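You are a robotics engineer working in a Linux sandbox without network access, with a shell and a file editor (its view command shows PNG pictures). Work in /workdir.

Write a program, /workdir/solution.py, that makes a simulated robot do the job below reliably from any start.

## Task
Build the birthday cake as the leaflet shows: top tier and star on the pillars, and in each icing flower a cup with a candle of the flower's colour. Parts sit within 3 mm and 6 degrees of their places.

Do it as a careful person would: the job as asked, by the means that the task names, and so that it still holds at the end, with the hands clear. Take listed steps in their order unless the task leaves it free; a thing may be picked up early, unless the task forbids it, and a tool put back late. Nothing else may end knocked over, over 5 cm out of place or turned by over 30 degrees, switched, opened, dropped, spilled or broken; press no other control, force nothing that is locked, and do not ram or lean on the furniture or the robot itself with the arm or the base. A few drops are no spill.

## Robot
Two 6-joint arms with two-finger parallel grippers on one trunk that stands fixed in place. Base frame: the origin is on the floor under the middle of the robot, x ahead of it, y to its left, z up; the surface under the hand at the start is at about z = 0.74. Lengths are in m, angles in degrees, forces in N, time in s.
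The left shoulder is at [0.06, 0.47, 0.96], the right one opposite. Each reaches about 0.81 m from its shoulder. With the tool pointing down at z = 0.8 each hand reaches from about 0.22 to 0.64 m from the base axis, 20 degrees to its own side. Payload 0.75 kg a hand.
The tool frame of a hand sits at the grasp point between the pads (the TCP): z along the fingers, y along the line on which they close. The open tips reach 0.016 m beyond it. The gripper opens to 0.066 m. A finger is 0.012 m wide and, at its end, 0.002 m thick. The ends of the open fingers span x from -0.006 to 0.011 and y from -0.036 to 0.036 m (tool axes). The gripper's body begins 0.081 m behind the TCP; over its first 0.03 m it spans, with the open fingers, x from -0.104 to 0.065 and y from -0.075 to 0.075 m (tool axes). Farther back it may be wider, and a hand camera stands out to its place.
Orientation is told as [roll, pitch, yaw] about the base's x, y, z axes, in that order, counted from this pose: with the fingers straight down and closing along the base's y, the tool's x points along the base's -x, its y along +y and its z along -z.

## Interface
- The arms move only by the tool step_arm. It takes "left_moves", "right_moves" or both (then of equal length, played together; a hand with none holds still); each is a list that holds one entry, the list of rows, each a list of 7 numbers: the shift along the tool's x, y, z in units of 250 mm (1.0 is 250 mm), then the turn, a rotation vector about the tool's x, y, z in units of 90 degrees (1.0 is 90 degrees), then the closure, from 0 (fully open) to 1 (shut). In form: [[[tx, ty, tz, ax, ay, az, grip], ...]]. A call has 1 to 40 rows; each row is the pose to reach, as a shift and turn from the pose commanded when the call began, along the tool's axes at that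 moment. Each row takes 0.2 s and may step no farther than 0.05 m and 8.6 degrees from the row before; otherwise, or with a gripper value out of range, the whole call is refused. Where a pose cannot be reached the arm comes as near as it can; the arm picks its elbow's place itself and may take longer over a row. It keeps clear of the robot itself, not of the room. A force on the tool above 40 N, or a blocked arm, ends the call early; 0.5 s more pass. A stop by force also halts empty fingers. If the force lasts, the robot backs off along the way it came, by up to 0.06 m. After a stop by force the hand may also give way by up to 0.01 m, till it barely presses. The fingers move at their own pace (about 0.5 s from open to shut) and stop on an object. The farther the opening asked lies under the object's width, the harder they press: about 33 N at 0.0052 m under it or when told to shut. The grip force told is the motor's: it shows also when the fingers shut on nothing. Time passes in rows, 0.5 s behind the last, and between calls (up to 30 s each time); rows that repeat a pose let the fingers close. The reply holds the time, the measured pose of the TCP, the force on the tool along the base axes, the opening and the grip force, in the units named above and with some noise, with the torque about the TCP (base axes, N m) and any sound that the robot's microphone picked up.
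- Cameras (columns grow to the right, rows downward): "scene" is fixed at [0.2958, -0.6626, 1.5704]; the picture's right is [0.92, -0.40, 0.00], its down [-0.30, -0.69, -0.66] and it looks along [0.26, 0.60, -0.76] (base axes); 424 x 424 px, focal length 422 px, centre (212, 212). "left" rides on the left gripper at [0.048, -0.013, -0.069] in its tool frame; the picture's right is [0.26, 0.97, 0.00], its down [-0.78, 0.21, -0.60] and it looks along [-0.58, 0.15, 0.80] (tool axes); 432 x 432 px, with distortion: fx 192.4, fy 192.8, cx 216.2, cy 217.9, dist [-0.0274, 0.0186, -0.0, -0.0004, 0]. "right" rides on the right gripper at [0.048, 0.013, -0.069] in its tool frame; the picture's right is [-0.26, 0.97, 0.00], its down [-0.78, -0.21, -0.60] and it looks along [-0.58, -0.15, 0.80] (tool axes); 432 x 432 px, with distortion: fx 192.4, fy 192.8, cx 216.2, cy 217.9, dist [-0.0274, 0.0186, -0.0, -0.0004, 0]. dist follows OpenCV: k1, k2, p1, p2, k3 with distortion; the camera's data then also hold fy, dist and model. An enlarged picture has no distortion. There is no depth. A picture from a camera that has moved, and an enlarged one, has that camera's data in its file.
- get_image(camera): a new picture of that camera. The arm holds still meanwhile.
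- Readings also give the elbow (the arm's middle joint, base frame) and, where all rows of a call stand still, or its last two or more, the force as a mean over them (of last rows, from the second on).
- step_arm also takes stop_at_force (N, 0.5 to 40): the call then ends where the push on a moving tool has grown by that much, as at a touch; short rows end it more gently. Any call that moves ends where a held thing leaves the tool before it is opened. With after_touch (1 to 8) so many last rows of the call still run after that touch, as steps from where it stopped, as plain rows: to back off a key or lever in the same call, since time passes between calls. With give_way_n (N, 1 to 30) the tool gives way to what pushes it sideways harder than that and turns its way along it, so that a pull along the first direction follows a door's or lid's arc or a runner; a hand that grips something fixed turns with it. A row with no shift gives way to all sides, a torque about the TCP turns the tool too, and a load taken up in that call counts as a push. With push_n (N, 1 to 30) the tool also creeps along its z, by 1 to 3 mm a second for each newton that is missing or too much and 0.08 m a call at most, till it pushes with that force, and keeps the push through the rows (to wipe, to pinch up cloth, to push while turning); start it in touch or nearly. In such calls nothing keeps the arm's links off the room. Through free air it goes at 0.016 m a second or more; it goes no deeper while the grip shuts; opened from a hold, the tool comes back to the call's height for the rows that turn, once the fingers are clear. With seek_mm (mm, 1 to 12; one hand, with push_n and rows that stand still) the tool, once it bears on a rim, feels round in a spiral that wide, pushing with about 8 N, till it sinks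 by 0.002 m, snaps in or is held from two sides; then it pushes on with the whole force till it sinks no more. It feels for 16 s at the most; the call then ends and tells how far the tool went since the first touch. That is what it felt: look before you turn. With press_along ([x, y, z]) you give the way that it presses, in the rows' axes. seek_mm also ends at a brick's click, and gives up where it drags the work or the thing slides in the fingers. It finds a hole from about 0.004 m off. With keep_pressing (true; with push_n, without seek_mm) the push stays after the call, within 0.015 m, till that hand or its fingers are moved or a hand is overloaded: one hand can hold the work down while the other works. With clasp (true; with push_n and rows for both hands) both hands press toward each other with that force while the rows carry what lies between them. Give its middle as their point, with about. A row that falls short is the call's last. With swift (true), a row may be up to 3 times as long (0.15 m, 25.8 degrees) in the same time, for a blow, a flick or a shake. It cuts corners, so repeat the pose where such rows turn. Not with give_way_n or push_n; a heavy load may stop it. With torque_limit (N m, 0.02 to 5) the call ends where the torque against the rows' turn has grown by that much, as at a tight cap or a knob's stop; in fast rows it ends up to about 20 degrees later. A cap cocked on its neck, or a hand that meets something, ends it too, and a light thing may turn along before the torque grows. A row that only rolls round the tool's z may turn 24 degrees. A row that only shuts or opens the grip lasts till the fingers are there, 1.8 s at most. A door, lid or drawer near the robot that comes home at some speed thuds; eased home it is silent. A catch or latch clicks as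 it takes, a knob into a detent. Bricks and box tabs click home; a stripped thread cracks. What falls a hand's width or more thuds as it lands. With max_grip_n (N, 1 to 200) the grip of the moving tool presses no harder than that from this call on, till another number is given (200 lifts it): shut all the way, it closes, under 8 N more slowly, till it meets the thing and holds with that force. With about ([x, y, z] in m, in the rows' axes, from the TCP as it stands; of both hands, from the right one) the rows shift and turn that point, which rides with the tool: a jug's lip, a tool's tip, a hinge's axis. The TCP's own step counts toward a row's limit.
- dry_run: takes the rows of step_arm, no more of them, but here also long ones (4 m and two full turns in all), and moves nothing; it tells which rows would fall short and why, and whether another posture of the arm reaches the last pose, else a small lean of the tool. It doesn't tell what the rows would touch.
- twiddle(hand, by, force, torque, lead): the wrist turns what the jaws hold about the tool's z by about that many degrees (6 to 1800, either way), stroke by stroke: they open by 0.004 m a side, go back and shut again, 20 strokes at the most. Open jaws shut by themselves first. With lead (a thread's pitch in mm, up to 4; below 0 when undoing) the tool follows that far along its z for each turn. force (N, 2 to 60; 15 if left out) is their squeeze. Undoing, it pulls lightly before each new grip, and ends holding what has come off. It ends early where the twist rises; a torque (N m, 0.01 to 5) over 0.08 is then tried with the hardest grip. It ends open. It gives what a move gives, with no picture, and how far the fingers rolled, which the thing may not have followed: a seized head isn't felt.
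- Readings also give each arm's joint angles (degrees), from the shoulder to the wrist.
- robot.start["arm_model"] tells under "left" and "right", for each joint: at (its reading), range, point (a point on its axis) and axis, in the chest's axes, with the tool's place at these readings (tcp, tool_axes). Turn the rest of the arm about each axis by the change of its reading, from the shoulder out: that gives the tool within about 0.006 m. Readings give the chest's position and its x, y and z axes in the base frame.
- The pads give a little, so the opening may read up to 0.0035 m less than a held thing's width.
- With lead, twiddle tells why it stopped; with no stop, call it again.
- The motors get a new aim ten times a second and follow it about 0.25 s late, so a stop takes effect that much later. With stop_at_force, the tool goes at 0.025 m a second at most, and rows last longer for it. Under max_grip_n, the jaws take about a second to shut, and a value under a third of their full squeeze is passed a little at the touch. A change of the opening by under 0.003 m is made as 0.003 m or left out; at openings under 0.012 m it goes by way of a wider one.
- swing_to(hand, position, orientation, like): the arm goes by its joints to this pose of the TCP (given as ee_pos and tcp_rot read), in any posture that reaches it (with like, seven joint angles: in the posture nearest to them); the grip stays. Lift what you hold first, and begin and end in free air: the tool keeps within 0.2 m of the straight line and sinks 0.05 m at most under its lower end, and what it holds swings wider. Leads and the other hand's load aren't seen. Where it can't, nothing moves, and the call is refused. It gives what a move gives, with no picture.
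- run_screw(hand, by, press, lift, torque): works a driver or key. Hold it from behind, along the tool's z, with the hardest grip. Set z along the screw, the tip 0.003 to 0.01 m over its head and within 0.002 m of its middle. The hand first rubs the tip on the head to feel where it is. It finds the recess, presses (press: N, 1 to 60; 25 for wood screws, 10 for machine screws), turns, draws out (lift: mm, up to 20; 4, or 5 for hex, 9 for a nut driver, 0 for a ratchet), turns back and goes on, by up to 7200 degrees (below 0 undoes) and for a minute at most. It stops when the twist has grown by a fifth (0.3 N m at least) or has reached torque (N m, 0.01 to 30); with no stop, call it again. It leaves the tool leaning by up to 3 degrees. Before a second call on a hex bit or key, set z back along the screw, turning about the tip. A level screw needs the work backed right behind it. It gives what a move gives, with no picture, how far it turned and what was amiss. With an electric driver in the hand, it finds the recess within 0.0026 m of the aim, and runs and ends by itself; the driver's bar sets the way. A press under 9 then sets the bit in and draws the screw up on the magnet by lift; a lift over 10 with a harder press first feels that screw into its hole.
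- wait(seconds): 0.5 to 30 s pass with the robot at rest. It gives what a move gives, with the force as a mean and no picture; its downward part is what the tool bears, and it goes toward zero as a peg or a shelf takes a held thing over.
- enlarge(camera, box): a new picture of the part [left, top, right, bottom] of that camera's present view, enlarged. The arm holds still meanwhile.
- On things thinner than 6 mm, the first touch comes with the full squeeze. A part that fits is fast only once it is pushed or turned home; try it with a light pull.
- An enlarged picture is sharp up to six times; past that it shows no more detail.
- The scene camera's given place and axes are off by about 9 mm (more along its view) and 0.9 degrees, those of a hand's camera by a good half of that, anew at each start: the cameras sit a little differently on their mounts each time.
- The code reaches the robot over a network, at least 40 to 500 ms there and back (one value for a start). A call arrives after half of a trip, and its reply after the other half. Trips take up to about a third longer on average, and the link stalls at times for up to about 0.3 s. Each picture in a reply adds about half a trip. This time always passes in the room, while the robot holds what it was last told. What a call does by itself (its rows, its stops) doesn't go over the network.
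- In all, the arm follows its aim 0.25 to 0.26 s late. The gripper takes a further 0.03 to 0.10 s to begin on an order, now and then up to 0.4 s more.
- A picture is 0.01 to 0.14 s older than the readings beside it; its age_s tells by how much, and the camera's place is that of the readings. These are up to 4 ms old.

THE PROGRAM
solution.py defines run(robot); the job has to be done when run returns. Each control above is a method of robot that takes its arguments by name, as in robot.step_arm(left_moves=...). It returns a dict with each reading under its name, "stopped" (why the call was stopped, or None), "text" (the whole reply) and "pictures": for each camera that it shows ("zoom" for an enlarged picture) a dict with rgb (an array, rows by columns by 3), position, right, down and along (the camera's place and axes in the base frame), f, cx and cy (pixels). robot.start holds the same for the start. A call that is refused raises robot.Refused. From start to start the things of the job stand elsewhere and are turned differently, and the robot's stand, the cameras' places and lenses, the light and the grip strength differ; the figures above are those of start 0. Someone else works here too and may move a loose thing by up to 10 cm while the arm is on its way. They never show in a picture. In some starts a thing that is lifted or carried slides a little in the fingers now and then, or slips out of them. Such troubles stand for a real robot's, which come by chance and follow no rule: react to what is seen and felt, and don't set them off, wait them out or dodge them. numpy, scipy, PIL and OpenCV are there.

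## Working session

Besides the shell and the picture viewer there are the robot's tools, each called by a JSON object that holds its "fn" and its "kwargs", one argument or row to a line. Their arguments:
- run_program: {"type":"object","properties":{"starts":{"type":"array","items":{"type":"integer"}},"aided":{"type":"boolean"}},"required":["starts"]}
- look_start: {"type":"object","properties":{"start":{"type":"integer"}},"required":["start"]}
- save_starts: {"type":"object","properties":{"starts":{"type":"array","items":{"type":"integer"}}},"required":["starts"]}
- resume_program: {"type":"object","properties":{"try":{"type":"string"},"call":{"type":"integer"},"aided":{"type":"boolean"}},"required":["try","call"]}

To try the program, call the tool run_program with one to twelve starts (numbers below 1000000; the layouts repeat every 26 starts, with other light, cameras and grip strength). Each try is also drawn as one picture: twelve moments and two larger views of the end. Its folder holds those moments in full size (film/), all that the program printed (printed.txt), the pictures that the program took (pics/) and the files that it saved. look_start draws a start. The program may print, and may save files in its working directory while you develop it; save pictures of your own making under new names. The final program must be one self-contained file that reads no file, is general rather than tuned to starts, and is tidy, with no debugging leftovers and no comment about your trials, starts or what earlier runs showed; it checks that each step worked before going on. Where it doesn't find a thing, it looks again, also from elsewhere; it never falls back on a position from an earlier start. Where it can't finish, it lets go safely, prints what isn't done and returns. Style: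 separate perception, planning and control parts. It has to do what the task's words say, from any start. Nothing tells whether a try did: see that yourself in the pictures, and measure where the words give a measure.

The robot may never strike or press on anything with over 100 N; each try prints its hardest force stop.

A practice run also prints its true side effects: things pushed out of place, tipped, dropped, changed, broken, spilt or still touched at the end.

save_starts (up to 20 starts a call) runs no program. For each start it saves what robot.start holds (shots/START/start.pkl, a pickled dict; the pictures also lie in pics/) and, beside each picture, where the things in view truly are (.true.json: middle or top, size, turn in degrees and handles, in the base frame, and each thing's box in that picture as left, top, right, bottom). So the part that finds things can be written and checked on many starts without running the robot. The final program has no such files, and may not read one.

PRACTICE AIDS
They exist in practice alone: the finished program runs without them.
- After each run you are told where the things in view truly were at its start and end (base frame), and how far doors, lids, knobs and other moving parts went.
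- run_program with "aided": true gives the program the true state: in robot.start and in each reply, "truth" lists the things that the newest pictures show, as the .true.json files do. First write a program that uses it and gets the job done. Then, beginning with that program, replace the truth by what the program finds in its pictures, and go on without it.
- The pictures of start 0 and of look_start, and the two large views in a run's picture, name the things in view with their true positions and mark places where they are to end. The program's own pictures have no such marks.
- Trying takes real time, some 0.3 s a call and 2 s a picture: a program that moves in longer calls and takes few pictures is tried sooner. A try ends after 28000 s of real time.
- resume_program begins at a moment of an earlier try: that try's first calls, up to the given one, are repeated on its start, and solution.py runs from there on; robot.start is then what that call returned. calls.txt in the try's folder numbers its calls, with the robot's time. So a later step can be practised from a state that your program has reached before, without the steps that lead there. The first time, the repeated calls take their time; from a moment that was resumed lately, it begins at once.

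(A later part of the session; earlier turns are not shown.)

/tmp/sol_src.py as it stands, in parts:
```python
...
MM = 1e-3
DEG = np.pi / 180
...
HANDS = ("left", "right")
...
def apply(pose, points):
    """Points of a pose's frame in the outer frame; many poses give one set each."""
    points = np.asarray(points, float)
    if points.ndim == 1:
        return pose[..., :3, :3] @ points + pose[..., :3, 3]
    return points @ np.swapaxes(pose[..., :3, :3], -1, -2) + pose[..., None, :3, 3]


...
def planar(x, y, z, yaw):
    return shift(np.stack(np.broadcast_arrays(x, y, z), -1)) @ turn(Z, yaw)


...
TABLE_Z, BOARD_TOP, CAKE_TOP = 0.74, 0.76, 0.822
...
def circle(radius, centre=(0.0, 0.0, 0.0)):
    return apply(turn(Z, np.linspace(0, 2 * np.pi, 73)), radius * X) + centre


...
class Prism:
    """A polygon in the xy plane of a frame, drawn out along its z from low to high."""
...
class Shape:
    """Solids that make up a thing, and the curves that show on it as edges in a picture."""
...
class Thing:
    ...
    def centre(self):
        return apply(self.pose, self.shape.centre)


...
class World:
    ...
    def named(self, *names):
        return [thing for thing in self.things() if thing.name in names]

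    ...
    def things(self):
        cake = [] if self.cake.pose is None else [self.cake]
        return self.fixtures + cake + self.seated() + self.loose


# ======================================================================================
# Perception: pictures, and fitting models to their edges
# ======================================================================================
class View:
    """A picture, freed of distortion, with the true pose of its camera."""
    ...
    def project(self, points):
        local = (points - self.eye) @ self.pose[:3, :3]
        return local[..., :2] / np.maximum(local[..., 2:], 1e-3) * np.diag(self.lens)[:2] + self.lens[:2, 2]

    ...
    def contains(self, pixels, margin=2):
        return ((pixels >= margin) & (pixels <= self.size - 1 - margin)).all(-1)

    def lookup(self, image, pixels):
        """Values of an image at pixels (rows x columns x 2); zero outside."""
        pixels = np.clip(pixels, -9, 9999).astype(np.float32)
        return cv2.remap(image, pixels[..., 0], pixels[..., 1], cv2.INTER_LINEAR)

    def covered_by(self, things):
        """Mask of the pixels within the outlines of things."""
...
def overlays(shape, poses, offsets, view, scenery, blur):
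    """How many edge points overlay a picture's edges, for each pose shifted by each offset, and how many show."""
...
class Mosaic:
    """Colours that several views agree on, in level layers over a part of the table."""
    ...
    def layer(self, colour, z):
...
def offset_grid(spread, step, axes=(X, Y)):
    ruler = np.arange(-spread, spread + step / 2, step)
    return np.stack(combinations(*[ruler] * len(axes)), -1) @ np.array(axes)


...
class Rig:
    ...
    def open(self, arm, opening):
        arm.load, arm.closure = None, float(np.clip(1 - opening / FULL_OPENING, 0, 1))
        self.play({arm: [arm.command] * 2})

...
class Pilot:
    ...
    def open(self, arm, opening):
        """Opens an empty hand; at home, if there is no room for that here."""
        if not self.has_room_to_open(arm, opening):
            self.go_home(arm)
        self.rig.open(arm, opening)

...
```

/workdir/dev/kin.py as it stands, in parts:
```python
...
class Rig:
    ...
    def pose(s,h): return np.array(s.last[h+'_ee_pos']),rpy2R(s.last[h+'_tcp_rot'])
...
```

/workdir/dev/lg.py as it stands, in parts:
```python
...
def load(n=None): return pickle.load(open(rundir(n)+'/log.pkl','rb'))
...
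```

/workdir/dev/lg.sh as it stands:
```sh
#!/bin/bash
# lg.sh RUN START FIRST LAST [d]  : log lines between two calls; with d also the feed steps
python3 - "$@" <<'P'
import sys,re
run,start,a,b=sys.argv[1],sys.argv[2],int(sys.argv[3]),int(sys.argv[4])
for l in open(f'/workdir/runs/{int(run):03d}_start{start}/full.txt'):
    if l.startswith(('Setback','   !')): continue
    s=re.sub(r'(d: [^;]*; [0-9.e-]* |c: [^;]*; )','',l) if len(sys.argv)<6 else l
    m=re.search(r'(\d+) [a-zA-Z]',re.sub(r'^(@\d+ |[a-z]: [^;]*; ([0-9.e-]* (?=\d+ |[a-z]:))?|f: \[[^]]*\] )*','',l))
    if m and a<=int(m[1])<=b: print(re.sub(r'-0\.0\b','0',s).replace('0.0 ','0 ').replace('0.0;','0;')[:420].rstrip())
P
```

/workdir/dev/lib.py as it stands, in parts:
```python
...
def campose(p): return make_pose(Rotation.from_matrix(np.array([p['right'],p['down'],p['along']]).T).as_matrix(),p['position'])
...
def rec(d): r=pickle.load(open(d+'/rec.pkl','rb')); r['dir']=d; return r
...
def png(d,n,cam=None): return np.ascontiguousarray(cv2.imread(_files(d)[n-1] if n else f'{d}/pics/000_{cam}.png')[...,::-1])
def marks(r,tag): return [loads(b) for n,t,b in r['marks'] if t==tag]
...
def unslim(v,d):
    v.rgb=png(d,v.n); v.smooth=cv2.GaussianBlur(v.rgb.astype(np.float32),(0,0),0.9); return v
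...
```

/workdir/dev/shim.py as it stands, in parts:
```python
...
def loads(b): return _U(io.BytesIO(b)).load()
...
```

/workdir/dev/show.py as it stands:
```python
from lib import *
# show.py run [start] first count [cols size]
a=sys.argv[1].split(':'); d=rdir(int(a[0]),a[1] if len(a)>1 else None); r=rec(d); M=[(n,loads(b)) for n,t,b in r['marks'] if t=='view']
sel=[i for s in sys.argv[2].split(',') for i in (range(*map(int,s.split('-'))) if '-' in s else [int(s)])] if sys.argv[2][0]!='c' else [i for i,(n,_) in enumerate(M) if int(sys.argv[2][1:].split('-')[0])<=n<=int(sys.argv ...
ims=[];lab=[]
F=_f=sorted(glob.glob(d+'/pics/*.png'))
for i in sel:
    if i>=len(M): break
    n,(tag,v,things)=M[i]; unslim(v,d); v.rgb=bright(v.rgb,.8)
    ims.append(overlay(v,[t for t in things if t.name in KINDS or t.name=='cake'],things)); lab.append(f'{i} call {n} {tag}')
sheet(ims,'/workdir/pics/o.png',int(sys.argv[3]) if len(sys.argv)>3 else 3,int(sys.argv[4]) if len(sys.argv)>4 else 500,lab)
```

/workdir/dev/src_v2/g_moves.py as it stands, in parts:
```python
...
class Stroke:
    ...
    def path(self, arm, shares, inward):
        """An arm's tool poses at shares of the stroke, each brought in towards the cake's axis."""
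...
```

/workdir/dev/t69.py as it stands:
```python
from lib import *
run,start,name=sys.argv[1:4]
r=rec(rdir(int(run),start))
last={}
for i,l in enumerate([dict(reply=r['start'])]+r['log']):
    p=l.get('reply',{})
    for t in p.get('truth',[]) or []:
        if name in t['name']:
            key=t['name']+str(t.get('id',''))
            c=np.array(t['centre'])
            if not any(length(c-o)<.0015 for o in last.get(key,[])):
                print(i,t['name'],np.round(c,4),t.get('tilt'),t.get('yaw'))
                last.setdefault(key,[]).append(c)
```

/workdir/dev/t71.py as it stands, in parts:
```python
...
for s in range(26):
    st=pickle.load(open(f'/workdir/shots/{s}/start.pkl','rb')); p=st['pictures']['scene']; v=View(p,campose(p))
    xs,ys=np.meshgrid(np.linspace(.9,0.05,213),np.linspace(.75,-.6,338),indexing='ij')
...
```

```bash
cd /workdir/dev; cp -r ../src src_v6; cat > t72.py <<'E'
from lib import *
import multiprocessing
EDGE=Shape([Prism([(0,-700),(900,-700),(900,700),(0,700)],-30,0)],10.0,[np.array([[0,-.55,0],[0,.55,0]])],marks_only=True)
def one(d):
    r=rec(d); M=[loads(b) for n,t,b in r['marks'] if t=='view' and n<260]
    V=[unslim(v,d) for tag,v,th in M if tag=='overview'][:10]
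    J=marks(r,'surveyed')
    if not V or not J: return
    W=J[0].world; things=W.named('board','cake')
    near=min(apply(t.pose,t.shape.corners)[:,0].min() for t in things)
    m=Mosaic(V,(near-.16,-.5),(near+.02,.5),4*MM,things); L=m.layer('wood',TABLE_Z); p=L.mean(0); st=p[3:]-p[:-3]; i=st.argmax()
    poses=planar(near,0,TABLE_Z,np.arange(-3,3.1,1)*DEG); offs=np.outer(np.arange(-.15,0.0,.002),X)
    votes,shown=map(sum,zip(*(overlays(EDGE,poses,offs,v,things,2*MM) for v in V))); sh=votes/(shown+5); a,b=np.unravel_index(sh.argmax(),sh.shape)
    s=sh.max(0); s2=s[np.abs(np.arange(len(s))-b)>5].max()
    print(os.path.basename(d),int(d.split('start')[1])%26,len(things),f'near {near:.3f} wood {m.x[0,i]+.006:.3f} step {st[i]:.2f} in {p[-8]:.2f} out {p[:i].max(initial=0):.2f}| edge {near+offs[b,0]:.3f} yaw {a-3} {sh.max():.2f} second {s2:.2f}',flush=True)
if __name__=='__main__':
    with multiprocessing.Pool(2) as p: p.map(one,sorted(glob.glob('/workdir/runs/03[03]_*')+glob.glob('/workdir/runs/040_*')),1)
E
OMP_NUM_THREADS=1 python3 t72.py
```

```text
030_start42 16 3 near 0.297 wood 0.223 step 0.64 in 0.91 out 0.33| edge 0.227 yaw 0 0.29 second 0.22
030_start41 15 3 near 0.305 wood 0.231 step 0.60 in 0.92 out 0.48| edge 0.235 yaw 0 0.36 second 0.23
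030_start43 17 3 near 0.381 wood 0.327 step 0.70 in 0.92 out 0.34| edge 0.329 yaw 0 0.39 second 0.20
030_start44 18 3 near 0.256 wood 0.230 step 0.73 in 0.93 out 0.29| edge 0.230 yaw 0 0.43 second 0.27
030_start45 19 3 near 0.235 wood 0.185 step 0.60 in 0.84 out 0.10| edge 0.205 yaw 1 0.48 second 0.35
030_start53 1 3 near 0.341 wood 0.275 step 0.66 in 0.85 out 0.25| edge 0.281 yaw 0 0.37 second 0.20
030_start54 2 3 near 0.285 wood 0.223 step 0.60 in 0.89 out 0.30| edge 0.227 yaw 0 0.41 second 0.33
030_start57 5 3 near 0.226 wood 0.176 step 0.71 in 0.92 out 0.18| edge 0.196 yaw 0 0.50 second 0.34
033_start46 20 3 near 0.404 wood 0.330 step 0.56 in 0.93 out 0.47| edge 0.330 yaw 0 0.29 second 0.22
033_start47 21 3 near 0.258 wood 0.188 step 0.55 in 0.88 out 0.23| edge 0.206 yaw 0 0.49 second 0.42
033_start49 23 3 near 0.391 wood 0.329 step 0.31 in 0.93 out 0.60| edge 0.331 yaw 0 0.35 second 0.22
033_start48 22 3 near 0.335 wood 0.277 step 0.61 in 0.88 out 0.30| edge 0.283 yaw 0 0.37 second 0.18
033_start51 25 3 near 0.274 wood 0.232 step 0.72 in 0.92 out 0.25| edge 0.234 yaw 0 0.43 second 0.29
033_start50 24 3 near 0.247 wood 0.229 step 0.57 in 0.94 out 0.39| edge 0.231 yaw -1 0.44 second 0.33
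033_start61 9 3 near 0.464 wood 0.386 step 0.55 in 0.92 out 0.35| edge 0.392 yaw -1 0.25 second 0.17
033_start59 7 3 near 0.380 wood 0.334 step 0.44 in 0.92 out 0.48| edge 0.336 yaw 0 0.36 second 0.19
033_start70 18 3 near 0.256 wood 0.230 step 0.49 in 0.93 out 0.57| edge 0.232 yaw 0 0.46 second 0.27
033_start71 19 3 near 0.235 wood 0.189 step 0.46 in 0.91 out 0.19| edge 0.205 yaw 1 0.44 second 0.35
033_start79 1 3 near 0.341 wood 0.279 step 0.68 in 0.77 out 0.15| edge 0.281 yaw 0 0.39 second 0.21
033_start83 5 3 near 0.226 wood 0.176 step 0.70 in 0.90 out 0.12| edge 0.196 yaw 0 0.50 second 0.31
040_start105 1 3 near 0.341 wood 0.279 step 0.58 in 0.84 out 0.35| edge 0.283 yaw 0 0.42 second 0.24
040_start52 0 3 near 0.364 wood 0.330 step 0.49 in 0.94 out 0.42| edge 0.332 yaw 1 0.47 second 0.25
040_start56 4 3 near 0.399 wood 0.325 step 0.56 in 0.92 out 0.27| edge 0.329 yaw 1 0.31 second 0.21
040_start58 6 3 near 0.303 wood 0.229 step 0.58 in 0.90 out 0.38| edge 0.231 yaw 0 0.33 second 0.22
040_start60 8 3 near 0.356 wood 0.286 step 0.57 in 0.93 out 0.25| edge 0.290 yaw 0 0.29 second 0.16
040_start62 10 3 near 0.261 wood 0.223 step 0.59 in 0.93 out 0.29| edge 0.227 yaw 0 0.42 second 0.32
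040_start72 20 2 near 0.406 wood 0.328 step 0.32 in 0.47 out 0.26| edge 0.330 yaw 0 0.29 second 0.23
040_start74 22 3 near 0.335 wood 0.281 step 0.63 in 0.89 out 0.27| edge 0.281 yaw 0 0.31 second 0.18
040_start76 24 3 near 0.247 wood 0.229 step 0.44 in 0.94 out 0.38| edge 0.229 yaw -1 0.46 second 0.29
040_start85 7 3 near 0.380 wood 0.334 step 0.53 in 0.92 out 0.44| edge 0.338 yaw 0 0.46 second 0.24
040_start87 9 3 near 0.463 wood 0.385 step 0.55 in 0.93 out 0.27| edge 0.389 yaw -1 0.34 second 0.23
040_start96 18 3 near 0.255 wood 0.229 step 0.57 in 0.94 out 0.48| edge 0.231 yaw 0 0.44 second 0.29
```

```bash
cd /workdir/dev; cat > t73.py <<'E'
from lib import *
import multiprocessing
def ratios(v,P,things):
    u=v.project(P); ok=v.contains(u)&((P-v.eye)@v.pose[:3,2]>.05)
    cov=v.covered_by([t for t in v.occluders if t.name=='finger']+things); ok[ok]=~cov[u[ok,1].astype(int),u[ok,0].astype(int)]
    if not ok.any(): return np.zeros((0,3))
    c=np.log(v.lookup(v.smooth,u[ok][None])[0]+6); return np.c_[c[:,0]-c[:,1],c[:,2]-c[:,1],c[:,1]]
def one(d):
    r=rec(d); M=[loads(b) for n,t,b in r['marks'] if t=='view' and n<260]
    V=[unslim(v,d) for tag,v,th in M if tag=='overview'][:10]
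    J=marks(r,'surveyed')
    if not V or not J: return
    W=J[0].world; out=os.path.basename(d).ljust(13); res=[]
    for h in HANDS:
        v=[x for x in V if x.station[0]==h]
        B=[b for b in W.named('board') if (b.centre[1]>W.cake.centre[1])==(h=='left')]
        mint=np.median(np.vstack([ratios(x,apply(W.cake.pose,np.vstack([circle(.05),circle(.015)])),[]) for x in v]),0)
        if B: A=np.vstack([ratios(x,apply(B[0].pose,offset_grid(.09,.015)),W.loose+[W.cake]) for x in v]); board=np.median(A,0); 
        else: board=np.zeros(3)*np.nan
        c=W.cake.centre*[1,1,0]+TABLE_Z*Z+np.array([.03,.3 if h=='left' else -.3,0])
        wood=np.median(np.vstack([ratios(x,c+offset_grid(.16,.015),W.things()[1:]) for x in v]),0)
        out+=f' {h[0]} mint {mint[0]:.2f} {mint[1]:.2f} {np.exp(mint[2]):.0f} board {board[0]:.2f} {board[1]:.2f} wood {wood[0]:.2f} {wood[1]:.2f} |'; res.append(np.r_[mint,board,wood])
    print(out,flush=True); return res
if __name__=='__main__':
    with multiprocessing.Pool(2) as p: R=np.array([x for r in p.map(one,sorted(glob.glob('/workdir/runs/03[03]_*')+glob.glob('/workdir/runs/040_*')),1) if r for x in r])
    print(np.nanmean(R,0),np.nanstd(R,0)); print(np.nanstd(R[:,3:5]-R[:,:2],0),np.nanstd(R[:,6:8]-R[:,:2],0),np.nanstd(R[:,6:8]-R[:,3:5],0))
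E
OMP_NUM_THREADS=1 python3 t73.py; python3 show.py 040:72 c100-140 5 280
```

```text
030_start41   l mint -0.13 -0.13 243 board 0.25 -0.09 wood 0.27 -0.52 | r mint -0.16 -0.10 240 board 0.22 -0.07 wood 0.25 -0.48 |
030_start42   l mint -0.14 -0.06 260 board 0.16 -0.06 wood 0.22 -0.48 | r mint -0.00 -0.00 260 board 0.23 -0.10 wood 0.27 -0.51 |
030_start43   l mint -0.13 -0.09 248 board 0.19 -0.07 wood 0.25 -0.50 | r mint -0.09 -0.04 260 board 0.21 -0.07 wood 0.23 -0.48 |
030_start44   l mint -0.15 -0.07 226 board 0.19 -0.06 wood 0.23 -0.48 | r mint -0.14 -0.07 243 board 0.19 -0.06 wood 0.24 -0.50 |
030_start45   l mint -0.10 -0.00 260 board 0.17 -0.02 wood 0.21 -0.42 | r mint -0.04 -0.00 260 board 0.21 -0.04 wood 0.23 -0.44 |
030_start53   l mint -0.16 -0.09 258 board 0.21 -0.06 wood 0.24 -0.48 | r mint -0.15 -0.10 254 board 0.24 -0.06 wood 0.27 -0.49 |
030_start54   l mint -0.13 -0.09 241 board 0.24 -0.07 wood 0.25 -0.47 | r mint -0.05 -0.00 261 board 0.21 -0.08 wood 0.22 -0.47 |
030_start57   l mint -0.17 -0.09 251 board 0.20 -0.07 wood 0.21 -0.48 | r mint -0.14 -0.11 235 board 0.25 -0.07 wood 0.29 -0.50 |
033_start47   l mint -0.22 -0.10 249 board 0.16 -0.06 wood 0.18 -0.47 | r mint -0.13 -0.12 221 board 0.26 -0.08 wood 0.30 -0.51 |
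033_start46   l mint -0.00 -0.00 260 board 0.19 -0.07 wood 0.24 -0.48 | r mint -0.08 -0.07 260 board 0.24 -0.08 wood 0.26 -0.50 |
033_start48   l mint -0.15 -0.12 253 board 0.22 -0.08 wood 0.26 -0.51 | r mint -0.06 -0.01 261 board 0.18 -0.08 wood 0.25 -0.51 |
033_start49   l mint -0.09 -0.14 215 board 0.28 -0.10 wood 0.32 -0.54 | r mint -0.12 -0.13 250 board 0.26 -0.10 wood 0.29 -0.51 |
033_start50   l mint -0.15 -0.11 238 board 0.23 -0.07 wood 0.26 -0.49 | r mint -0.12 -0.06 260 board 0.22 -0.07 wood 0.27 -0.50 |
033_start51   l mint -0.13 -0.05 260 board 0.22 -0.05 wood 0.23 -0.45 | r mint -0.16 -0.08 254 board 0.22 -0.05 wood 0.24 -0.46 |
033_start61   l mint -0.06 -0.05 260 board 0.23 -0.09 wood 0.27 -0.53 | r mint -0.12 -0.14 223 board 0.26 -0.11 wood 0.28 -0.52 |
033_start59   l mint -0.14 -0.12 250 board 0.24 -0.09 wood 0.27 -0.52 | r mint -0.11 -0.14 230 board 0.26 -0.10 wood 0.31 -0.54 |
033_start70   l mint -0.13 -0.14 240 board 0.26 -0.11 wood 0.28 -0.53 | r mint -0.12 -0.15 258 board 0.25 -0.12 wood 0.30 -0.56 |
033_start71   l mint -0.08 -0.05 261 board 0.22 -0.06 wood 0.25 -0.47 | r mint -0.15 -0.06 245 board 0.20 -0.04 wood 0.22 -0.44 |
033_start79   l mint -0.06 -0.00 261 board 0.13 -0.06 wood 0.21 -0.48 | r mint -0.15 -0.10 240 board 0.21 -0.08 wood 0.25 -0.51 |
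033_start83   l mint -0.16 -0.10 216 board 0.22 -0.07 wood 0.24 -0.49 | r mint -0.13 -0.11 248 board 0.24 -0.08 wood 0.28 -0.51 |
040_start105  l mint -0.20 -0.09 258 board 0.17 -0.06 wood 0.20 -0.47 | r mint -0.11 -0.14 252 board 0.26 -0.11 wood 0.30 -0.53 |
040_start52   l mint -0.12 -0.15 238 board 0.25 -0.11 wood 0.29 -0.53 | r mint -0.15 -0.08 260 board 0.21 -0.07 wood 0.24 -0.50 |
040_start56   l mint -0.08 -0.04 261 board 0.20 -0.07 wood 0.25 -0.49 | r mint -0.15 -0.08 258 board 0.20 -0.05 wood 0.25 -0.49 |
040_start58   l mint -0.07 -0.05 260 board 0.23 -0.09 wood 0.25 -0.49 | r mint -0.10 -0.10 257 board 0.26 -0.10 wood 0.27 -0.46 |
040_start60   l mint -0.12 -0.09 248 board 0.20 -0.07 wood 0.26 -0.49 | r mint -0.16 -0.09 237 board 0.19 -0.07 wood 0.23 -0.50 |
040_start62   l mint -0.13 -0.14 241 board 0.26 -0.10 wood 0.28 -0.53 | r mint -0.16 -0.08 260 board 0.21 -0.06 wood 0.22 -0.46 |
040_start74   l mint -0.11 -0.11 214 board 0.23 -0.09 wood 0.28 -0.55 | r mint -0.12 -0.06 260 board 0.20 -0.08 wood 0.24 -0.51 |
040_start72   l mint -0.10 -0.08 260 board 0.23 -0.08 wood 0.26 -0.50 | r mint -0.36 0.01 258 board nan nan wood -0.01 0.01 |
040_start76   l mint -0.12 -0.09 238 board 0.23 -0.07 wood 0.27 -0.50 | r mint -0.11 -0.09 237 board 0.24 -0.07 wood 0.29 -0.50 |
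040_start85   l mint -0.13 -0.10 248 board 0.24 -0.07 wood 0.28 -0.50 | r mint -0.12 -0.14 257 board 0.26 -0.10 wood 0.31 -0.54 |
040_start87   l mint -0.14 -0.06 260 board 0.19 -0.07 wood 0.23 -0.51 | r mint -0.11 -0.10 260 board 0.25 -0.10 wood 0.26 -0.50 |
040_start96   l mint -0.14 -0.12 258 board 0.24 -0.09 wood 0.26 -0.51 | r mint -0.12 -0.11 222 board 0.24 -0.08 wood 0.29 -0.52 |
[-0.124 -0.083  5.515  0.221 -0.076  5.224  0.252 -0.489  4.982] [0.05  0.042 0.055 0.029 0.019 0.076 0.044 0.069 0.092]
[0.047 0.033] [0.044 0.061] [0.014 0.015]
```

View /workdir/pics/o.png

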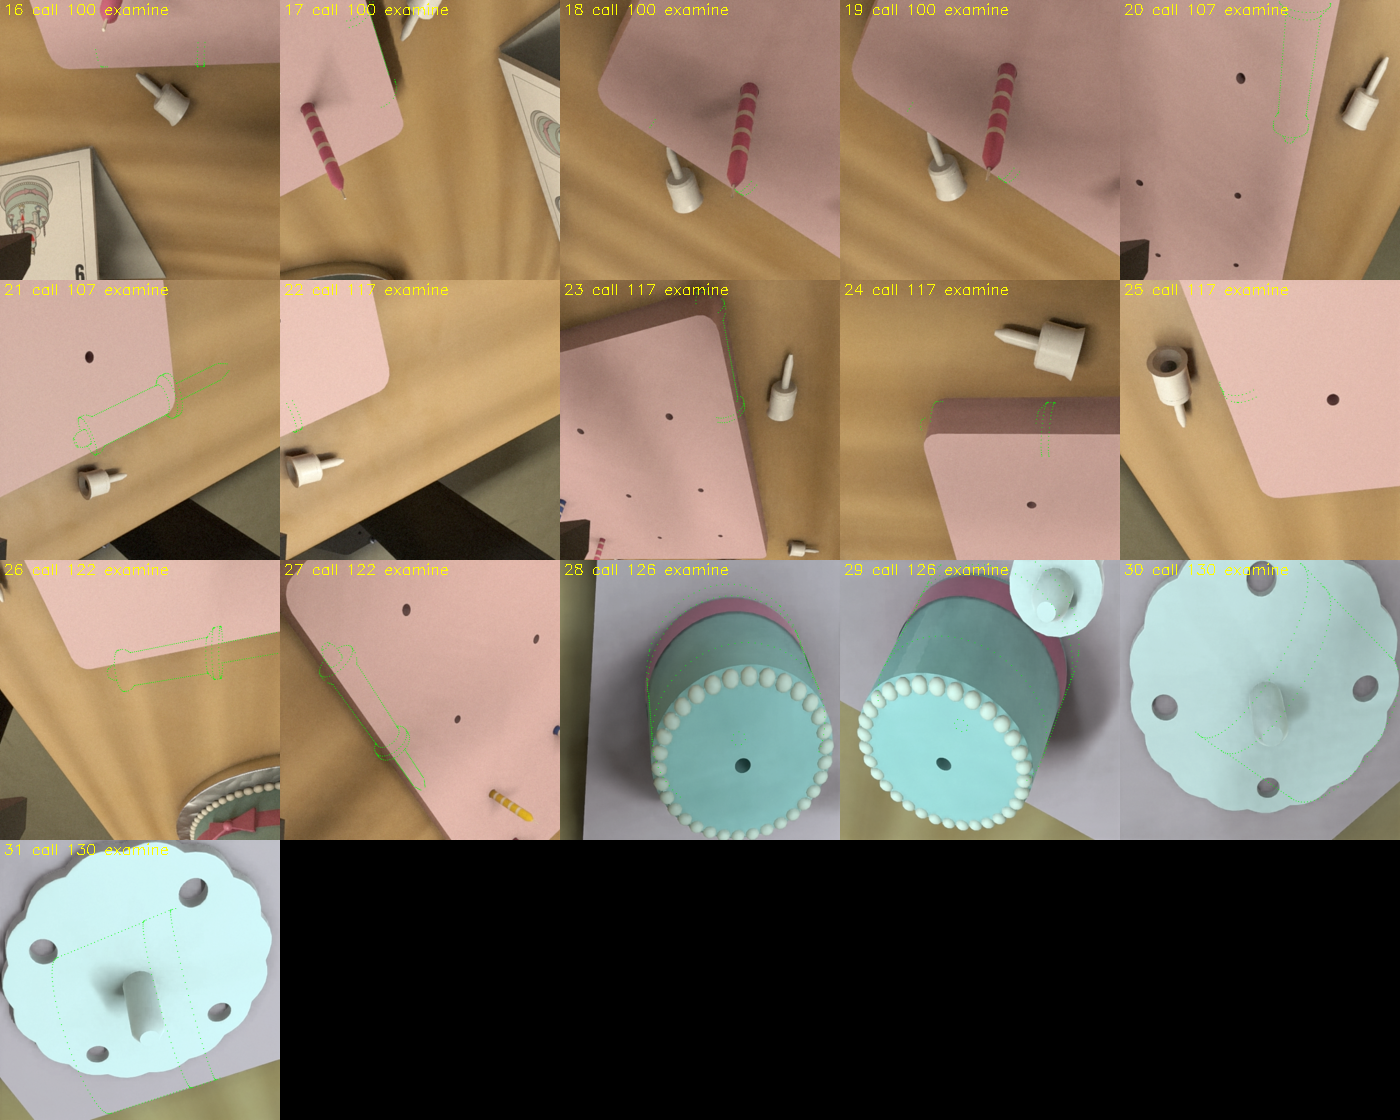

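{"fn": "save_starts", "kwargs": {
  "starts": [2000,2001,2002,2003,2004,2005,2006,2007,2008,2009,2010,2011,2012,2013,2014,2015,2016,2017,2018,2019]
}}

```text
shots/2000: start.pkl, pics/000_scene.true.json, pics/000_right.true.json, pics/000_left.true.json
shots/2001: start.pkl, pics/000_scene.true.json, pics/000_right.true.json, pics/000_left.true.json
shots/2002: start.pkl, pics/000_scene.true.json, pics/000_right.true.json, pics/000_left.true.json
shots/2003: start.pkl, pics/000_scene.true.json, pics/000_right.true.json, pics/000_left.true.json
shots/2004: start.pkl, pics/000_scene.true.json, pics/000_right.true.json, pics/000_left.true.json
shots/2005: start.pkl, pics/000_scene.true.json, pics/000_right.true.json, pics/000_left.true.json
shots/2006: start.pkl, pics/000_scene.true.json, pics/000_right.true.json, pics/000_left.true.json
shots/2007: start.pkl, pics/000_scene.true.json, pics/000_right.true.json, pics/000_left.true.json
shots/2008: start.pkl, pics/000_scene.true.json, pics/000_right.true.json, pics/000_left.true.json
shots/2009: start.pkl, pics/000_scene.true.json, pics/000_right.true.json, pics/000_left.true.json
shots/2010: start.pkl, pics/000_scene.true.json, pics/000_right.true.json, pics/000_left.true.json
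shots/2011: start.pkl, pics/000_scene.true.json, pics/000_right.true.json, pics/000_left.true.json
shots/2012: start.pkl, pics/000_scene.true.json, pics/000_right.true.json, pics/000_left.true.json
shots/2013: start.pkl, pics/000_scene.true.json, pics/000_right.true.json, pics/000_left.true.json
shots/2014: start.pkl, pics/000_scene.true.json, pics/000_right.true.json, pics/000_left.true.json
shots/2015: start.pkl, pics/000_scene.true.json, pics/000_right.true.json, pics/000_left.true.json
shots/2016: start.pkl, pics/000_scene.true.json, pics/000_right.true.json, pics/000_left.true.json
shots/2017: start.pkl, pics/000_scene.true.json, pics/000_right.true.json, pics/000_left.true.json
shots/2018: start.pkl, pics/000_scene.true.json, pics/000_right.true.json, pics/000_left.true.json
shots/2019: start.pkl, pics/000_scene.true.json, pics/000_right.true.json, pics/000_left.true.json
```

{"fn": "save_starts", "kwargs": {
  "starts": [2020,2021,2022,2023,2024,2025,2026,2027,2028,2029,2030,2031,2032,2033,2034,2035,2036,2037,2038,2039]
}}

```text
shots/2020: start.pkl, pics/000_scene.true.json, pics/000_right.true.json, pics/000_left.true.json
shots/2021: start.pkl, pics/000_scene.true.json, pics/000_right.true.json, pics/000_left.true.json
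shots/2022: start.pkl, pics/000_scene.true.json, pics/000_right.true.json, pics/000_left.true.json
shots/2023: start.pkl, pics/000_scene.true.json, pics/000_right.true.json, pics/000_left.true.json
shots/2024: start.pkl, pics/000_scene.true.json, pics/000_right.true.json, pics/000_left.true.json
shots/2025: start.pkl, pics/000_scene.true.json, pics/000_right.true.json, pics/000_left.true.json
shots/2026: start.pkl, pics/000_scene.true.json, pics/000_right.true.json, pics/000_left.true.json
shots/2027: start.pkl, pics/000_scene.true.json, pics/000_right.true.json, pics/000_left.true.json
shots/2028: start.pkl, pics/000_scene.true.json, pics/000_right.true.json, pics/000_left.true.json
shots/2029: start.pkl, pics/000_scene.true.json, pics/000_right.true.json, pics/000_left.true.json
shots/2030: start.pkl, pics/000_scene.true.json, pics/000_right.true.json, pics/000_left.true.json
shots/2031: start.pkl, pics/000_scene.true.json, pics/000_right.true.json, pics/000_left.true.json
shots/2032: start.pkl, pics/000_scene.true.json, pics/000_right.true.json, pics/000_left.true.json
shots/2033: start.pkl, pics/000_scene.true.json, pics/000_right.true.json, pics/000_left.true.json
shots/2034: start.pkl, pics/000_scene.true.json, pics/000_right.true.json, pics/000_left.true.json
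shots/2035: start.pkl, pics/000_scene.true.json, pics/000_right.true.json, pics/000_left.true.json
shots/2036: start.pkl, pics/000_scene.true.json, pics/000_right.true.json, pics/000_left.true.json
shots/2037: start.pkl, pics/000_scene.true.json, pics/000_right.true.json, pics/000_left.true.json
shots/2038: start.pkl, pics/000_scene.true.json, pics/000_right.true.json, pics/000_left.true.json
shots/2039: start.pkl, pics/000_scene.true.json, pics/000_right.true.json, pics/000_left.true.json
```

{"fn": "save_starts", "kwargs": {
  "starts": [2040,2041,2042,2043,2044,2045,2046,2047,2048,2049,2050,2051,2052,2053,2054,2055,2056,2057,2058,2059]
}}

```text
shots/2040: start.pkl, pics/000_scene.true.json, pics/000_right.true.json, pics/000_left.true.json
shots/2041: start.pkl, pics/000_scene.true.json, pics/000_right.true.json, pics/000_left.true.json
shots/2042: start.pkl, pics/000_scene.true.json, pics/000_right.true.json, pics/000_left.true.json
shots/2043: start.pkl, pics/000_scene.true.json, pics/000_right.true.json, pics/000_left.true.json
shots/2044: start.pkl, pics/000_scene.true.json, pics/000_right.true.json, pics/000_left.true.json
shots/2045: start.pkl, pics/000_scene.true.json, pics/000_right.true.json, pics/000_left.true.json
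shots/2046: start.pkl, pics/000_scene.true.json, pics/000_right.true.json, pics/000_left.true.json
shots/2047: start.pkl, pics/000_scene.true.json, pics/000_right.true.json, pics/000_left.true.json
shots/2048: start.pkl, pics/000_scene.true.json, pics/000_right.true.json, pics/000_left.true.json
shots/2049: start.pkl, pics/000_scene.true.json, pics/000_right.true.json, pics/000_left.true.json
shots/2050: start.pkl, pics/000_scene.true.json, pics/000_right.true.json, pics/000_left.true.json
shots/2051: start.pkl, pics/000_scene.true.json, pics/000_right.true.json, pics/000_left.true.json
shots/2052: start.pkl, pics/000_scene.true.json, pics/000_right.true.json, pics/000_left.true.json
shots/2053: start.pkl, pics/000_scene.true.json, pics/000_right.true.json, pics/000_left.true.json
shots/2054: start.pkl, pics/000_scene.true.json, pics/000_right.true.json, pics/000_left.true.json
shots/2055: start.pkl, pics/000_scene.true.json, pics/000_right.true.json, pics/000_left.true.json
shots/2056: start.pkl, pics/000_scene.true.json, pics/000_right.true.json, pics/000_left.true.json
shots/2057: start.pkl, pics/000_scene.true.json, pics/000_right.true.json, pics/000_left.true.json
shots/2058: start.pkl, pics/000_scene.true.json, pics/000_right.true.json, pics/000_left.true.json
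shots/2059: start.pkl, pics/000_scene.true.json, pics/000_right.true.json, pics/000_left.true.json
```

```bash
cd /workdir/dev; cat > t74.py <<'E'
from lib import *
ims=[]
S0=sorted(int(os.path.basename(d)) for d in glob.glob('/workdir/shots/*'))
for s in S0:
    st=pickle.load(open(f'/workdir/shots/{s}/start.pkl','rb'))
    for h in HANDS:
        im=cv2.resize(st['pictures'][h]['rgb'][:300],(108,75),interpolation=cv2.INTER_AREA); cv2.putText(im,f'{s}{h[0]}',(2,10),0,.35,(255,255,0)); ims.append(im)
ims+=[ims[0]*0]*(-len(ims)%14)
cv2.imwrite('/workdir/pics/o.png',np.vstack([np.hstack(ims[i:i+14]) for i in range(0,len(ims),14)])[...,::-1])
E
python3 t74.py
```

```text
(no output)
```

View /workdir/pics/o.png

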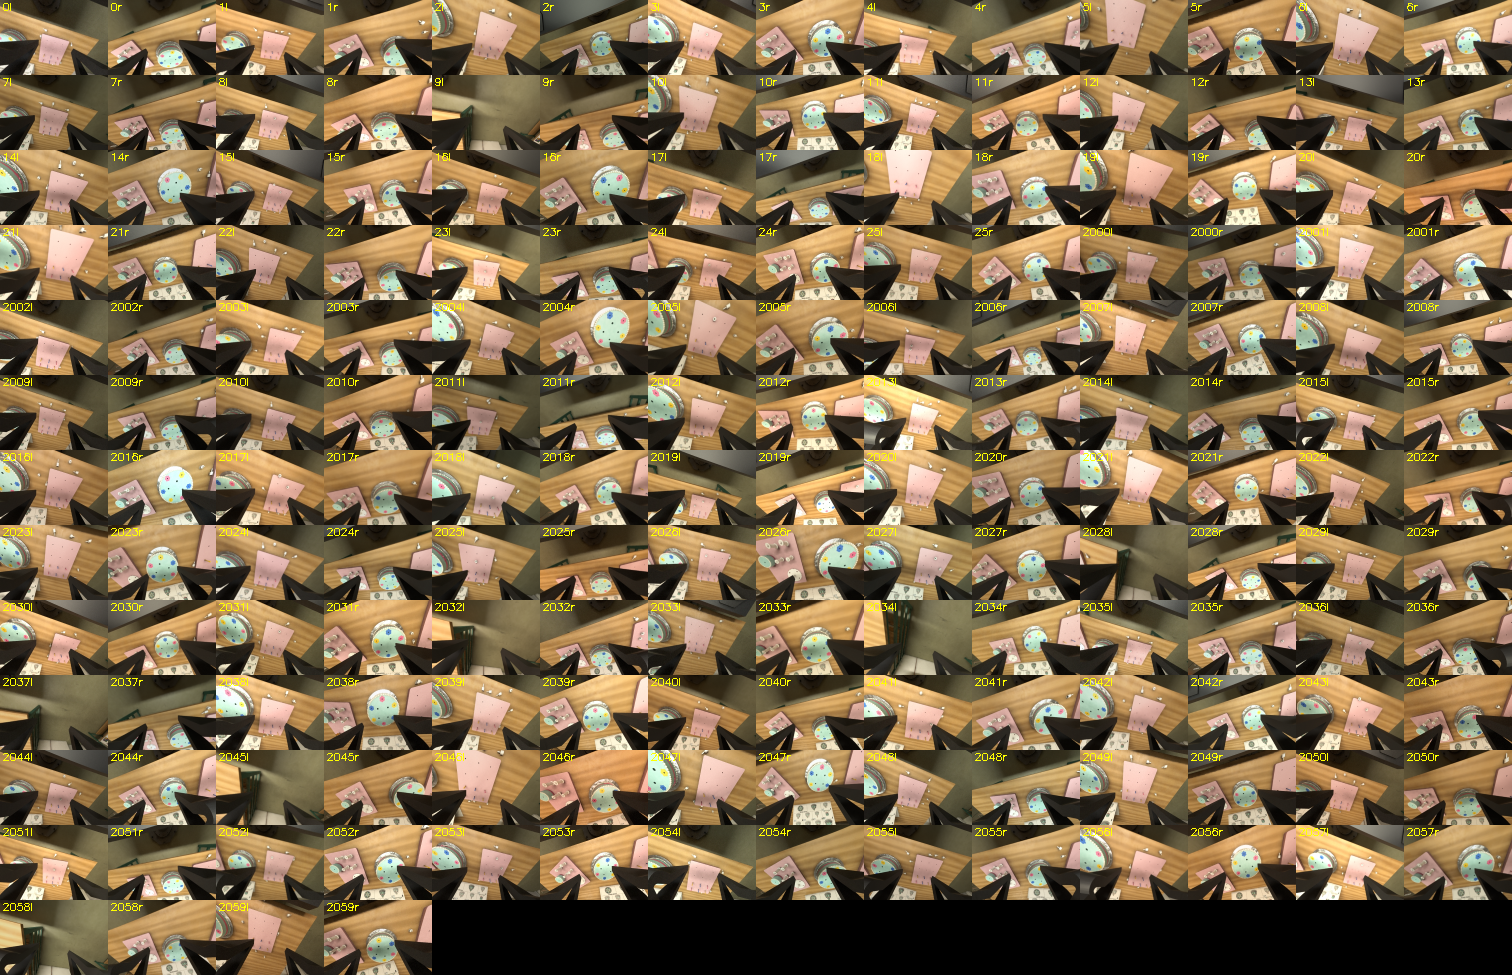

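```bash
cd /workdir/dev; cat > t75.py <<'E'
from lib import *
def wood(view):
    P=np.array([.55,-.05,TABLE_Z])+offset_grid(.2,.005)*[1,2.2,1]
    u=view.project(P); ok=view.contains(u,20)
    c=view.lookup(view.smooth,u[ok][None])[0] if ok.any() else np.zeros((0,3))
    c=c[(c.max(1)>55)&(c.max(1)<250)]
    if len(c)<200: return np.full(3,np.nan),len(c)
    l=np.log(c+6); y=l[:,2]-(l[:,0]+l[:,1])/2
    return np.median(l[y<np.percentile(y,30)],0),len(c)
R=[]
for s in sorted(int(os.path.basename(d)) for d in glob.glob('/workdir/shots/*')):
    st=pickle.load(open(f'/workdir/shots/{s}/start.pkl','rb'))
    for h in HANDS:
        p=st['pictures'][h]; l,n=wood(View(p,campose(p))); R.append((l[0]-l[1],l[2]-l[1],l[1]))
        if abs(R[-1][0]-.26)>.075 or abs(R[-1][1]+.52)>.07 or abs(l[1]-5)>.35: print(s,h,np.round(R[-1],2),n)
print(np.nanmean(R,0),np.nanstd(R,0))
for d in sorted(glob.glob('/workdir/runs/040_*')):
    r=rec(d); out=d[-10:]
    for h in HANDS:
        p={**r['start']['pictures'][h],'rgb':png(d,0,h)}; l,n=wood(View(p,campose(p))); out+=f' {h} {l[0]-l[1]:.2f} {l[2]-l[1]:.2f} {l[1]:.2f} {n}|'
    p=next(l['reply']['pictures']['right'] for l in r['log'] if l['name']=='get_image'); p={**p,'rgb':png(d,p['rgb'])}; l,n=wood(View(p,campose(p))); out+=f' first {l[0]-l[1]:.2f} {l[2]-l[1]:.2f} {l[1]:.2f} {n}|'
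    print(out)
E
python3 t75.py
```

```text
0 left [ 0.24 -0.45  5.04] 2937
16 left [ 0.31 -0.6   4.9 ] 3765
19 left [ 0.32 -0.6   4.83] 3263
20 right [ 0.38 -0.61  4.92] 3409
2025 right [ 0.34 -0.59  4.9 ] 4147
2046 right [ 0.36 -0.58  4.91] 3760
[ 0.269 -0.532  4.932] [0.028 0.029 0.091]
0_start105 left 0.21 -0.50 5.11 1643| right 0.30 -0.55 4.82 4178| first 0.30 -0.57 4.91 5878|
40_start52 left nan nan nan 58| right 0.24 -0.52 4.94 3637| first 0.24 -0.53 5.04 4933|
40_start56 left 0.27 -0.55 5.14 2402| right 0.25 -0.50 5.06 3546| first 0.25 -0.52 5.13 4515|
40_start58 left 0.28 -0.56 4.94 2689| right 0.29 -0.55 5.00 3369| first 0.30 -0.58 4.97 5155|
40_start60 left 0.26 -0.54 4.89 3433| right 0.23 -0.51 4.93 3627| first 0.23 -0.53 4.99 5580|
40_start62 left 0.30 -0.57 4.83 2728| right 0.24 -0.51 4.94 3921| first 0.24 -0.53 4.95 5685|
40_start72 left 0.28 -0.54 4.89 2323| right 0.02 -0.39 5.03 3620| first 0.02 -0.39 5.13 5183|
40_start74 left 0.28 -0.54 4.94 2466| right 0.24 -0.54 4.97 3937| first 0.24 -0.54 5.07 5019|
40_start76 left 0.28 -0.53 4.96 3325| right 0.28 -0.51 4.91 3959| first 0.29 -0.53 4.87 5623|
40_start85 left 0.28 -0.52 4.93 2834| right 0.30 -0.53 4.98 3103| first 0.30 -0.55 4.97 5772|
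40_start87 left 0.24 -0.53 5.04 2792| right 0.28 -0.55 4.97 3317| first 0.28 -0.55 5.08 4986|
40_start96 left 0.28 -0.56 4.87 3324| right 0.29 -0.54 4.86 3984| first 0.29 -0.56 4.85 5594|
```

```bash
cd /workdir/dev; ./lg.sh 040 87 1150 1292 | cut -c1-260;  ./lg.sh 040 87 1800 1860 | cut -c1-260; python3 t69.py 040 87 iced | awk '{print $1,$5,$6,$7,$8,$9,$10}' | tr '\n' '|' | cut -c1-1800
```

```text
1152 gripped candle 0.2 0.2 0.3 / -0.4 -0.2 -0.3; 0.0045
u: -0.1 -0.2 1.4; 2.40 u: 0 -0.1 3.8; 3.14 u: -0.4 0.6 7.7; 0.19 u: 0 0.6 11.8; 2.89 u: -0.3 -0.1 14.8; 3.23 1166 offered [0.87/285] 0.4 -2.8 1.5 / -5.1 -1.5 0; 0.3 -1.0 -1.0;
1166 meet -3.3 2.3 5.8 / -5.2 -1.4 -0.1; 1.31
1174 gripped candle 0.9 0.9 0.8 / -0.2 -0.3 -0.1; 0.0045
@1177 1177 TRANSFER right candle 424.2 -11.5 998.7; HAND 325.4 -51.6 1000.6; 1.49 1
1184 offered [0.92/232] -2.2 1.3 3.7 / 2.4 3.5 -0.1; -0.3 0.6 0.1;
1184 meet 2.8 -4.2 6.6 / 2.5 3.1 0.2; 1.74
1193 gripped candle 1.1 -0.5 0.3 / 0.4 0.2 -0.1; 0.0045
@1196 1196 TRANSFER left candle 330.5 -55.8 1035.7; HAND 501.7 -6.4 971.2; 1.18 1
1203 offered [0.86/267] -0.9 2.0 -0.7 / 1.9 0.6 0; 0 0.3 -0.3;
1203 meet 0.7 1.6 0.1 / 1.9 0.7 0.4; 1.32
1212 gripped candle 0.8 0.8 -0.4 / -0.1 0.2 -0.4; 0.0045
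@1215 1215 TRANSFER right candle 504.4 -6.9 1003.0; HAND 325.9 -51.9 1001.9; 1.38 1
1223 offered [0.90/233] 1.1 -1.2 0.6 / 0.2 0.9 0; 0.1 0.3 -0.3;
1223 meet 1.6 -3.3 0.3 / -0.1 0.9 0.3; 1.55
1232 gripped candle 0.3 -0.2 0.4 / 0.1 0.2 -0.1; 0.0045
@1235 1235 TRANSFER left candle 333.4 -57.6 1033.7; HAND 501.9 -7.1 971.2; 1.13 1
1242 offered [0.90/283] -0.2 0.6 -2.3 / 0.5 0.3 0; -0.1 -0.1 -0.1;
1242 meet 0.9 0.1 0.3 / 0.5 0.4 0.3; 1.23
1250 gripped candle 1.2 0.2 -0.3 / 0.1 0.1 -0.4; 0.0045
@1253 1253 TRANSFER right candle 504.6 -8.9 1000.7; HAND 325.4 -51.6 1001.8; 1.37 1
1261 offered [0.87/237] -3.8 0.8 -0.8 / 0.4 2.4 0.3; 0.3 0.6 0;
1261 meet -3.5 -1.4 -1.5 / 0 2.5 0.4; 1.57
1269 gripped candle 0.4 -0.7 0.8 / -0.4 0.4 0.3; 0.0045
@1272 1272 TRANSFER left candle 327.5 -55.6 1031.0; HAND 501.8 -6.8 970.8; 1.15 1
1279 offered [0.88/281] 2.2 -7.7 -2.2 / -11.4 -3.5 0; 0.4 -0.1 -0.3;
1279 meet 1.8 0.3 10.2 / -11.5 -3.4 0.3; 1.50
1283 offered [0.87/273] -1.3 4.4 0.7 / 9.1 3.0 0.1; 0 0.1 0.1;
1283 meet 1.3 -2.3 -7.2 / 8.7 2.8 0.4; 1.37
1291 gripped candle 1.0 0.4 -2.5 / 0.4 0.8 -0.5; 0.0045
@1815 1815 TRANSFER left candle 640.6 246.3 772.8; blue candle 379.0 -51.8 825.2; 0.18 0
1819 confirm [0.77/21] -0.4 -2.0 0.2 / -0.3 0.1 -0.4;
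1827 gripped candle 0.1 0.4 -1.6 / -0.4 -0.3 -0.3; 0.0048
u: -0.7 0.4 -0.1; 1.01 u: 0 0.5 3.5; 3.40 u: -0.2 -0.1 7.6; 1.79 u: -0.9 0.8 11.6; 1.86 u: 0.1 0.1 16.8; 0.99 1841 measure [0.79/149] 0 0 -0.1 / 0 0 0; [0.22/120] -0.4 -0.3 -0.1 / 0 0 1.2; [0.33/185] 0.9 -1.4 0.8 / 0.4 0 0;
1841 SETBACK the cake is no longer where it was
1847 cake 0.36 [0.26/131] 17.6 16.7 -0.1 / 0 0 26.3;
1851 cake 0.36 [0.94/135] 7.3 5.0 -0.2 / 0 0 51.5;
@1851 1851 TRANSFER left candle 393.4 415.3 1129.9; blue candle 478.8 25.6 824.9; 0.11 0
1856 measure [0.90/137] -0.3 -0.2 0.3 / -0.2 0.3 0; [0.89/96] 0 -0.5 -0.2 / 0 0 0; [0.82/177] 0.8 -0.7 -0.2 / 0.1 -0.1 0;
1856 slid 0.4 1.1 2.3 / 0.3 0 0; doubt 0.18
1860 measure [0.85/170] -0.5 -0.6 0 / -0.2 0.6 0.1; [0.91/101] -0.2 0.1 0 / 0 0 0; [0.83/169] -0.2 0 0.1 / 0 0 0;
1860 slid -0.4 0.1 -1.1 / 0.1 0 0.1; doubt 0.18
1860 aligned -0.7 0.4 -1.5 / 0.2 0 0;
0 [ 0.588 -0.034 0.781] 0 179.0|562 [ 0.58 -0.021 0.781] 0 180.0|582 [ 0.575 -0.013 0.78 ] 1|583 [ 0.573 -0.008 0.779] 2 -179.0|584 [ 0.573 -0.009 0.781] 0 -179.0|602 [ 0.567 -0.024 0.781] 0 -177.0|603 [ 0.563 -0.035 0.781] 0 -176.0|604 [ 0.56 -0.046 0.781] 0 -176.0|605 [ 0.555 -0.057 0.781] 0 -175.0|606 [ 0.551 -0.067 0.781] 0 -175.0|712 [ 0.544 -0.055 0.781] 0 -175.0|713 [ 0.538 -0.046 0.781] 0 -176.0|714 [ 0.535 -0.04 0.781] 0 -175.0|715 [ 0.53 -0.033 0.781] 0 -176.0|716 [ 0.526 -0.025 0.781] 0 -176.0|717 [ 0.524 -0.021 0.781] 0 -176.0|718 [ 0.519 -0.013 0.781] 0 -176.0|808 [ 0.512 -0.026 0.781] 0 -176.0|809 [ 0.507 -0.036 0.781] 0 -176.0|810 [ 0.502 -0.045 0.781] 0 -176.0|811 [ 0.497 -0.055 0.781] 0 -176.0|812 [ 0.492 -0.064 0.781] 0 -175.0|813 [ 0.49 -0.069 0.781] 0 -176.0|944 [ 0.489 -0.068 0.78 ] 0|1727 [ 0.481 -0.06 0.781] 0 -175.0|1728 [ 0.472 -0.054 0.781] 0 -175.0|1729 [ 0.468 -0.05 0.781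] 0 -175.0|1730 [ 0.463 -0.046 0.781] 0 -175.0|1731 [ 0.455 -0.04 0.781] 0 -175.0|1732 [ 0.449 -0.034 0.781] 0 -175.0|1733 [ 0.446 -0.031 0.781] 0 -175.0|2045 [ 0.454 -0.03 0.781] 0 -174.0|2046 [ 0.464 -0.029 0.781] 0 -175.0|2047 [ 0.473 -0.028 0.781] 0 -174.0|2048 [ 0.482 -0.028 0.781] 0 -174.0|2049 [ 0.49 -0.027 0.781] 0 -174.0|2050 [ 0.499 -0.026 0.781] 0 -174.0|2051 [ 0.505 -0.026 0.781] 0 -174.0|2052 [ 0.51 -0.027 0.781] 0 -173.0|2053 [ 0.519 -0.026 0.781] 0 -173.0|2055 [ 0.53 -0.025 0.781] 0 -172.0|2076 [ 0.54 -0.026 0.781] 0 -173.0|2077 [ 0.547 -0.028 0.781] 0 -173.0|2078 [ 0.556 -0.029 0.781] 0 -173.0|2079 [ 0.563 -0.031 0.781] 0 -173.0|2080 [ 0.57 -0.033 0.781] 0 -173.0|2081 [ 0.575 -0.034 0.781] 0 -173.0|2082 [ 0.581 -0.036 0.781] 0 -173.0|2083 [ 0.585 -0.037 0.781] 0 -173.0|
```

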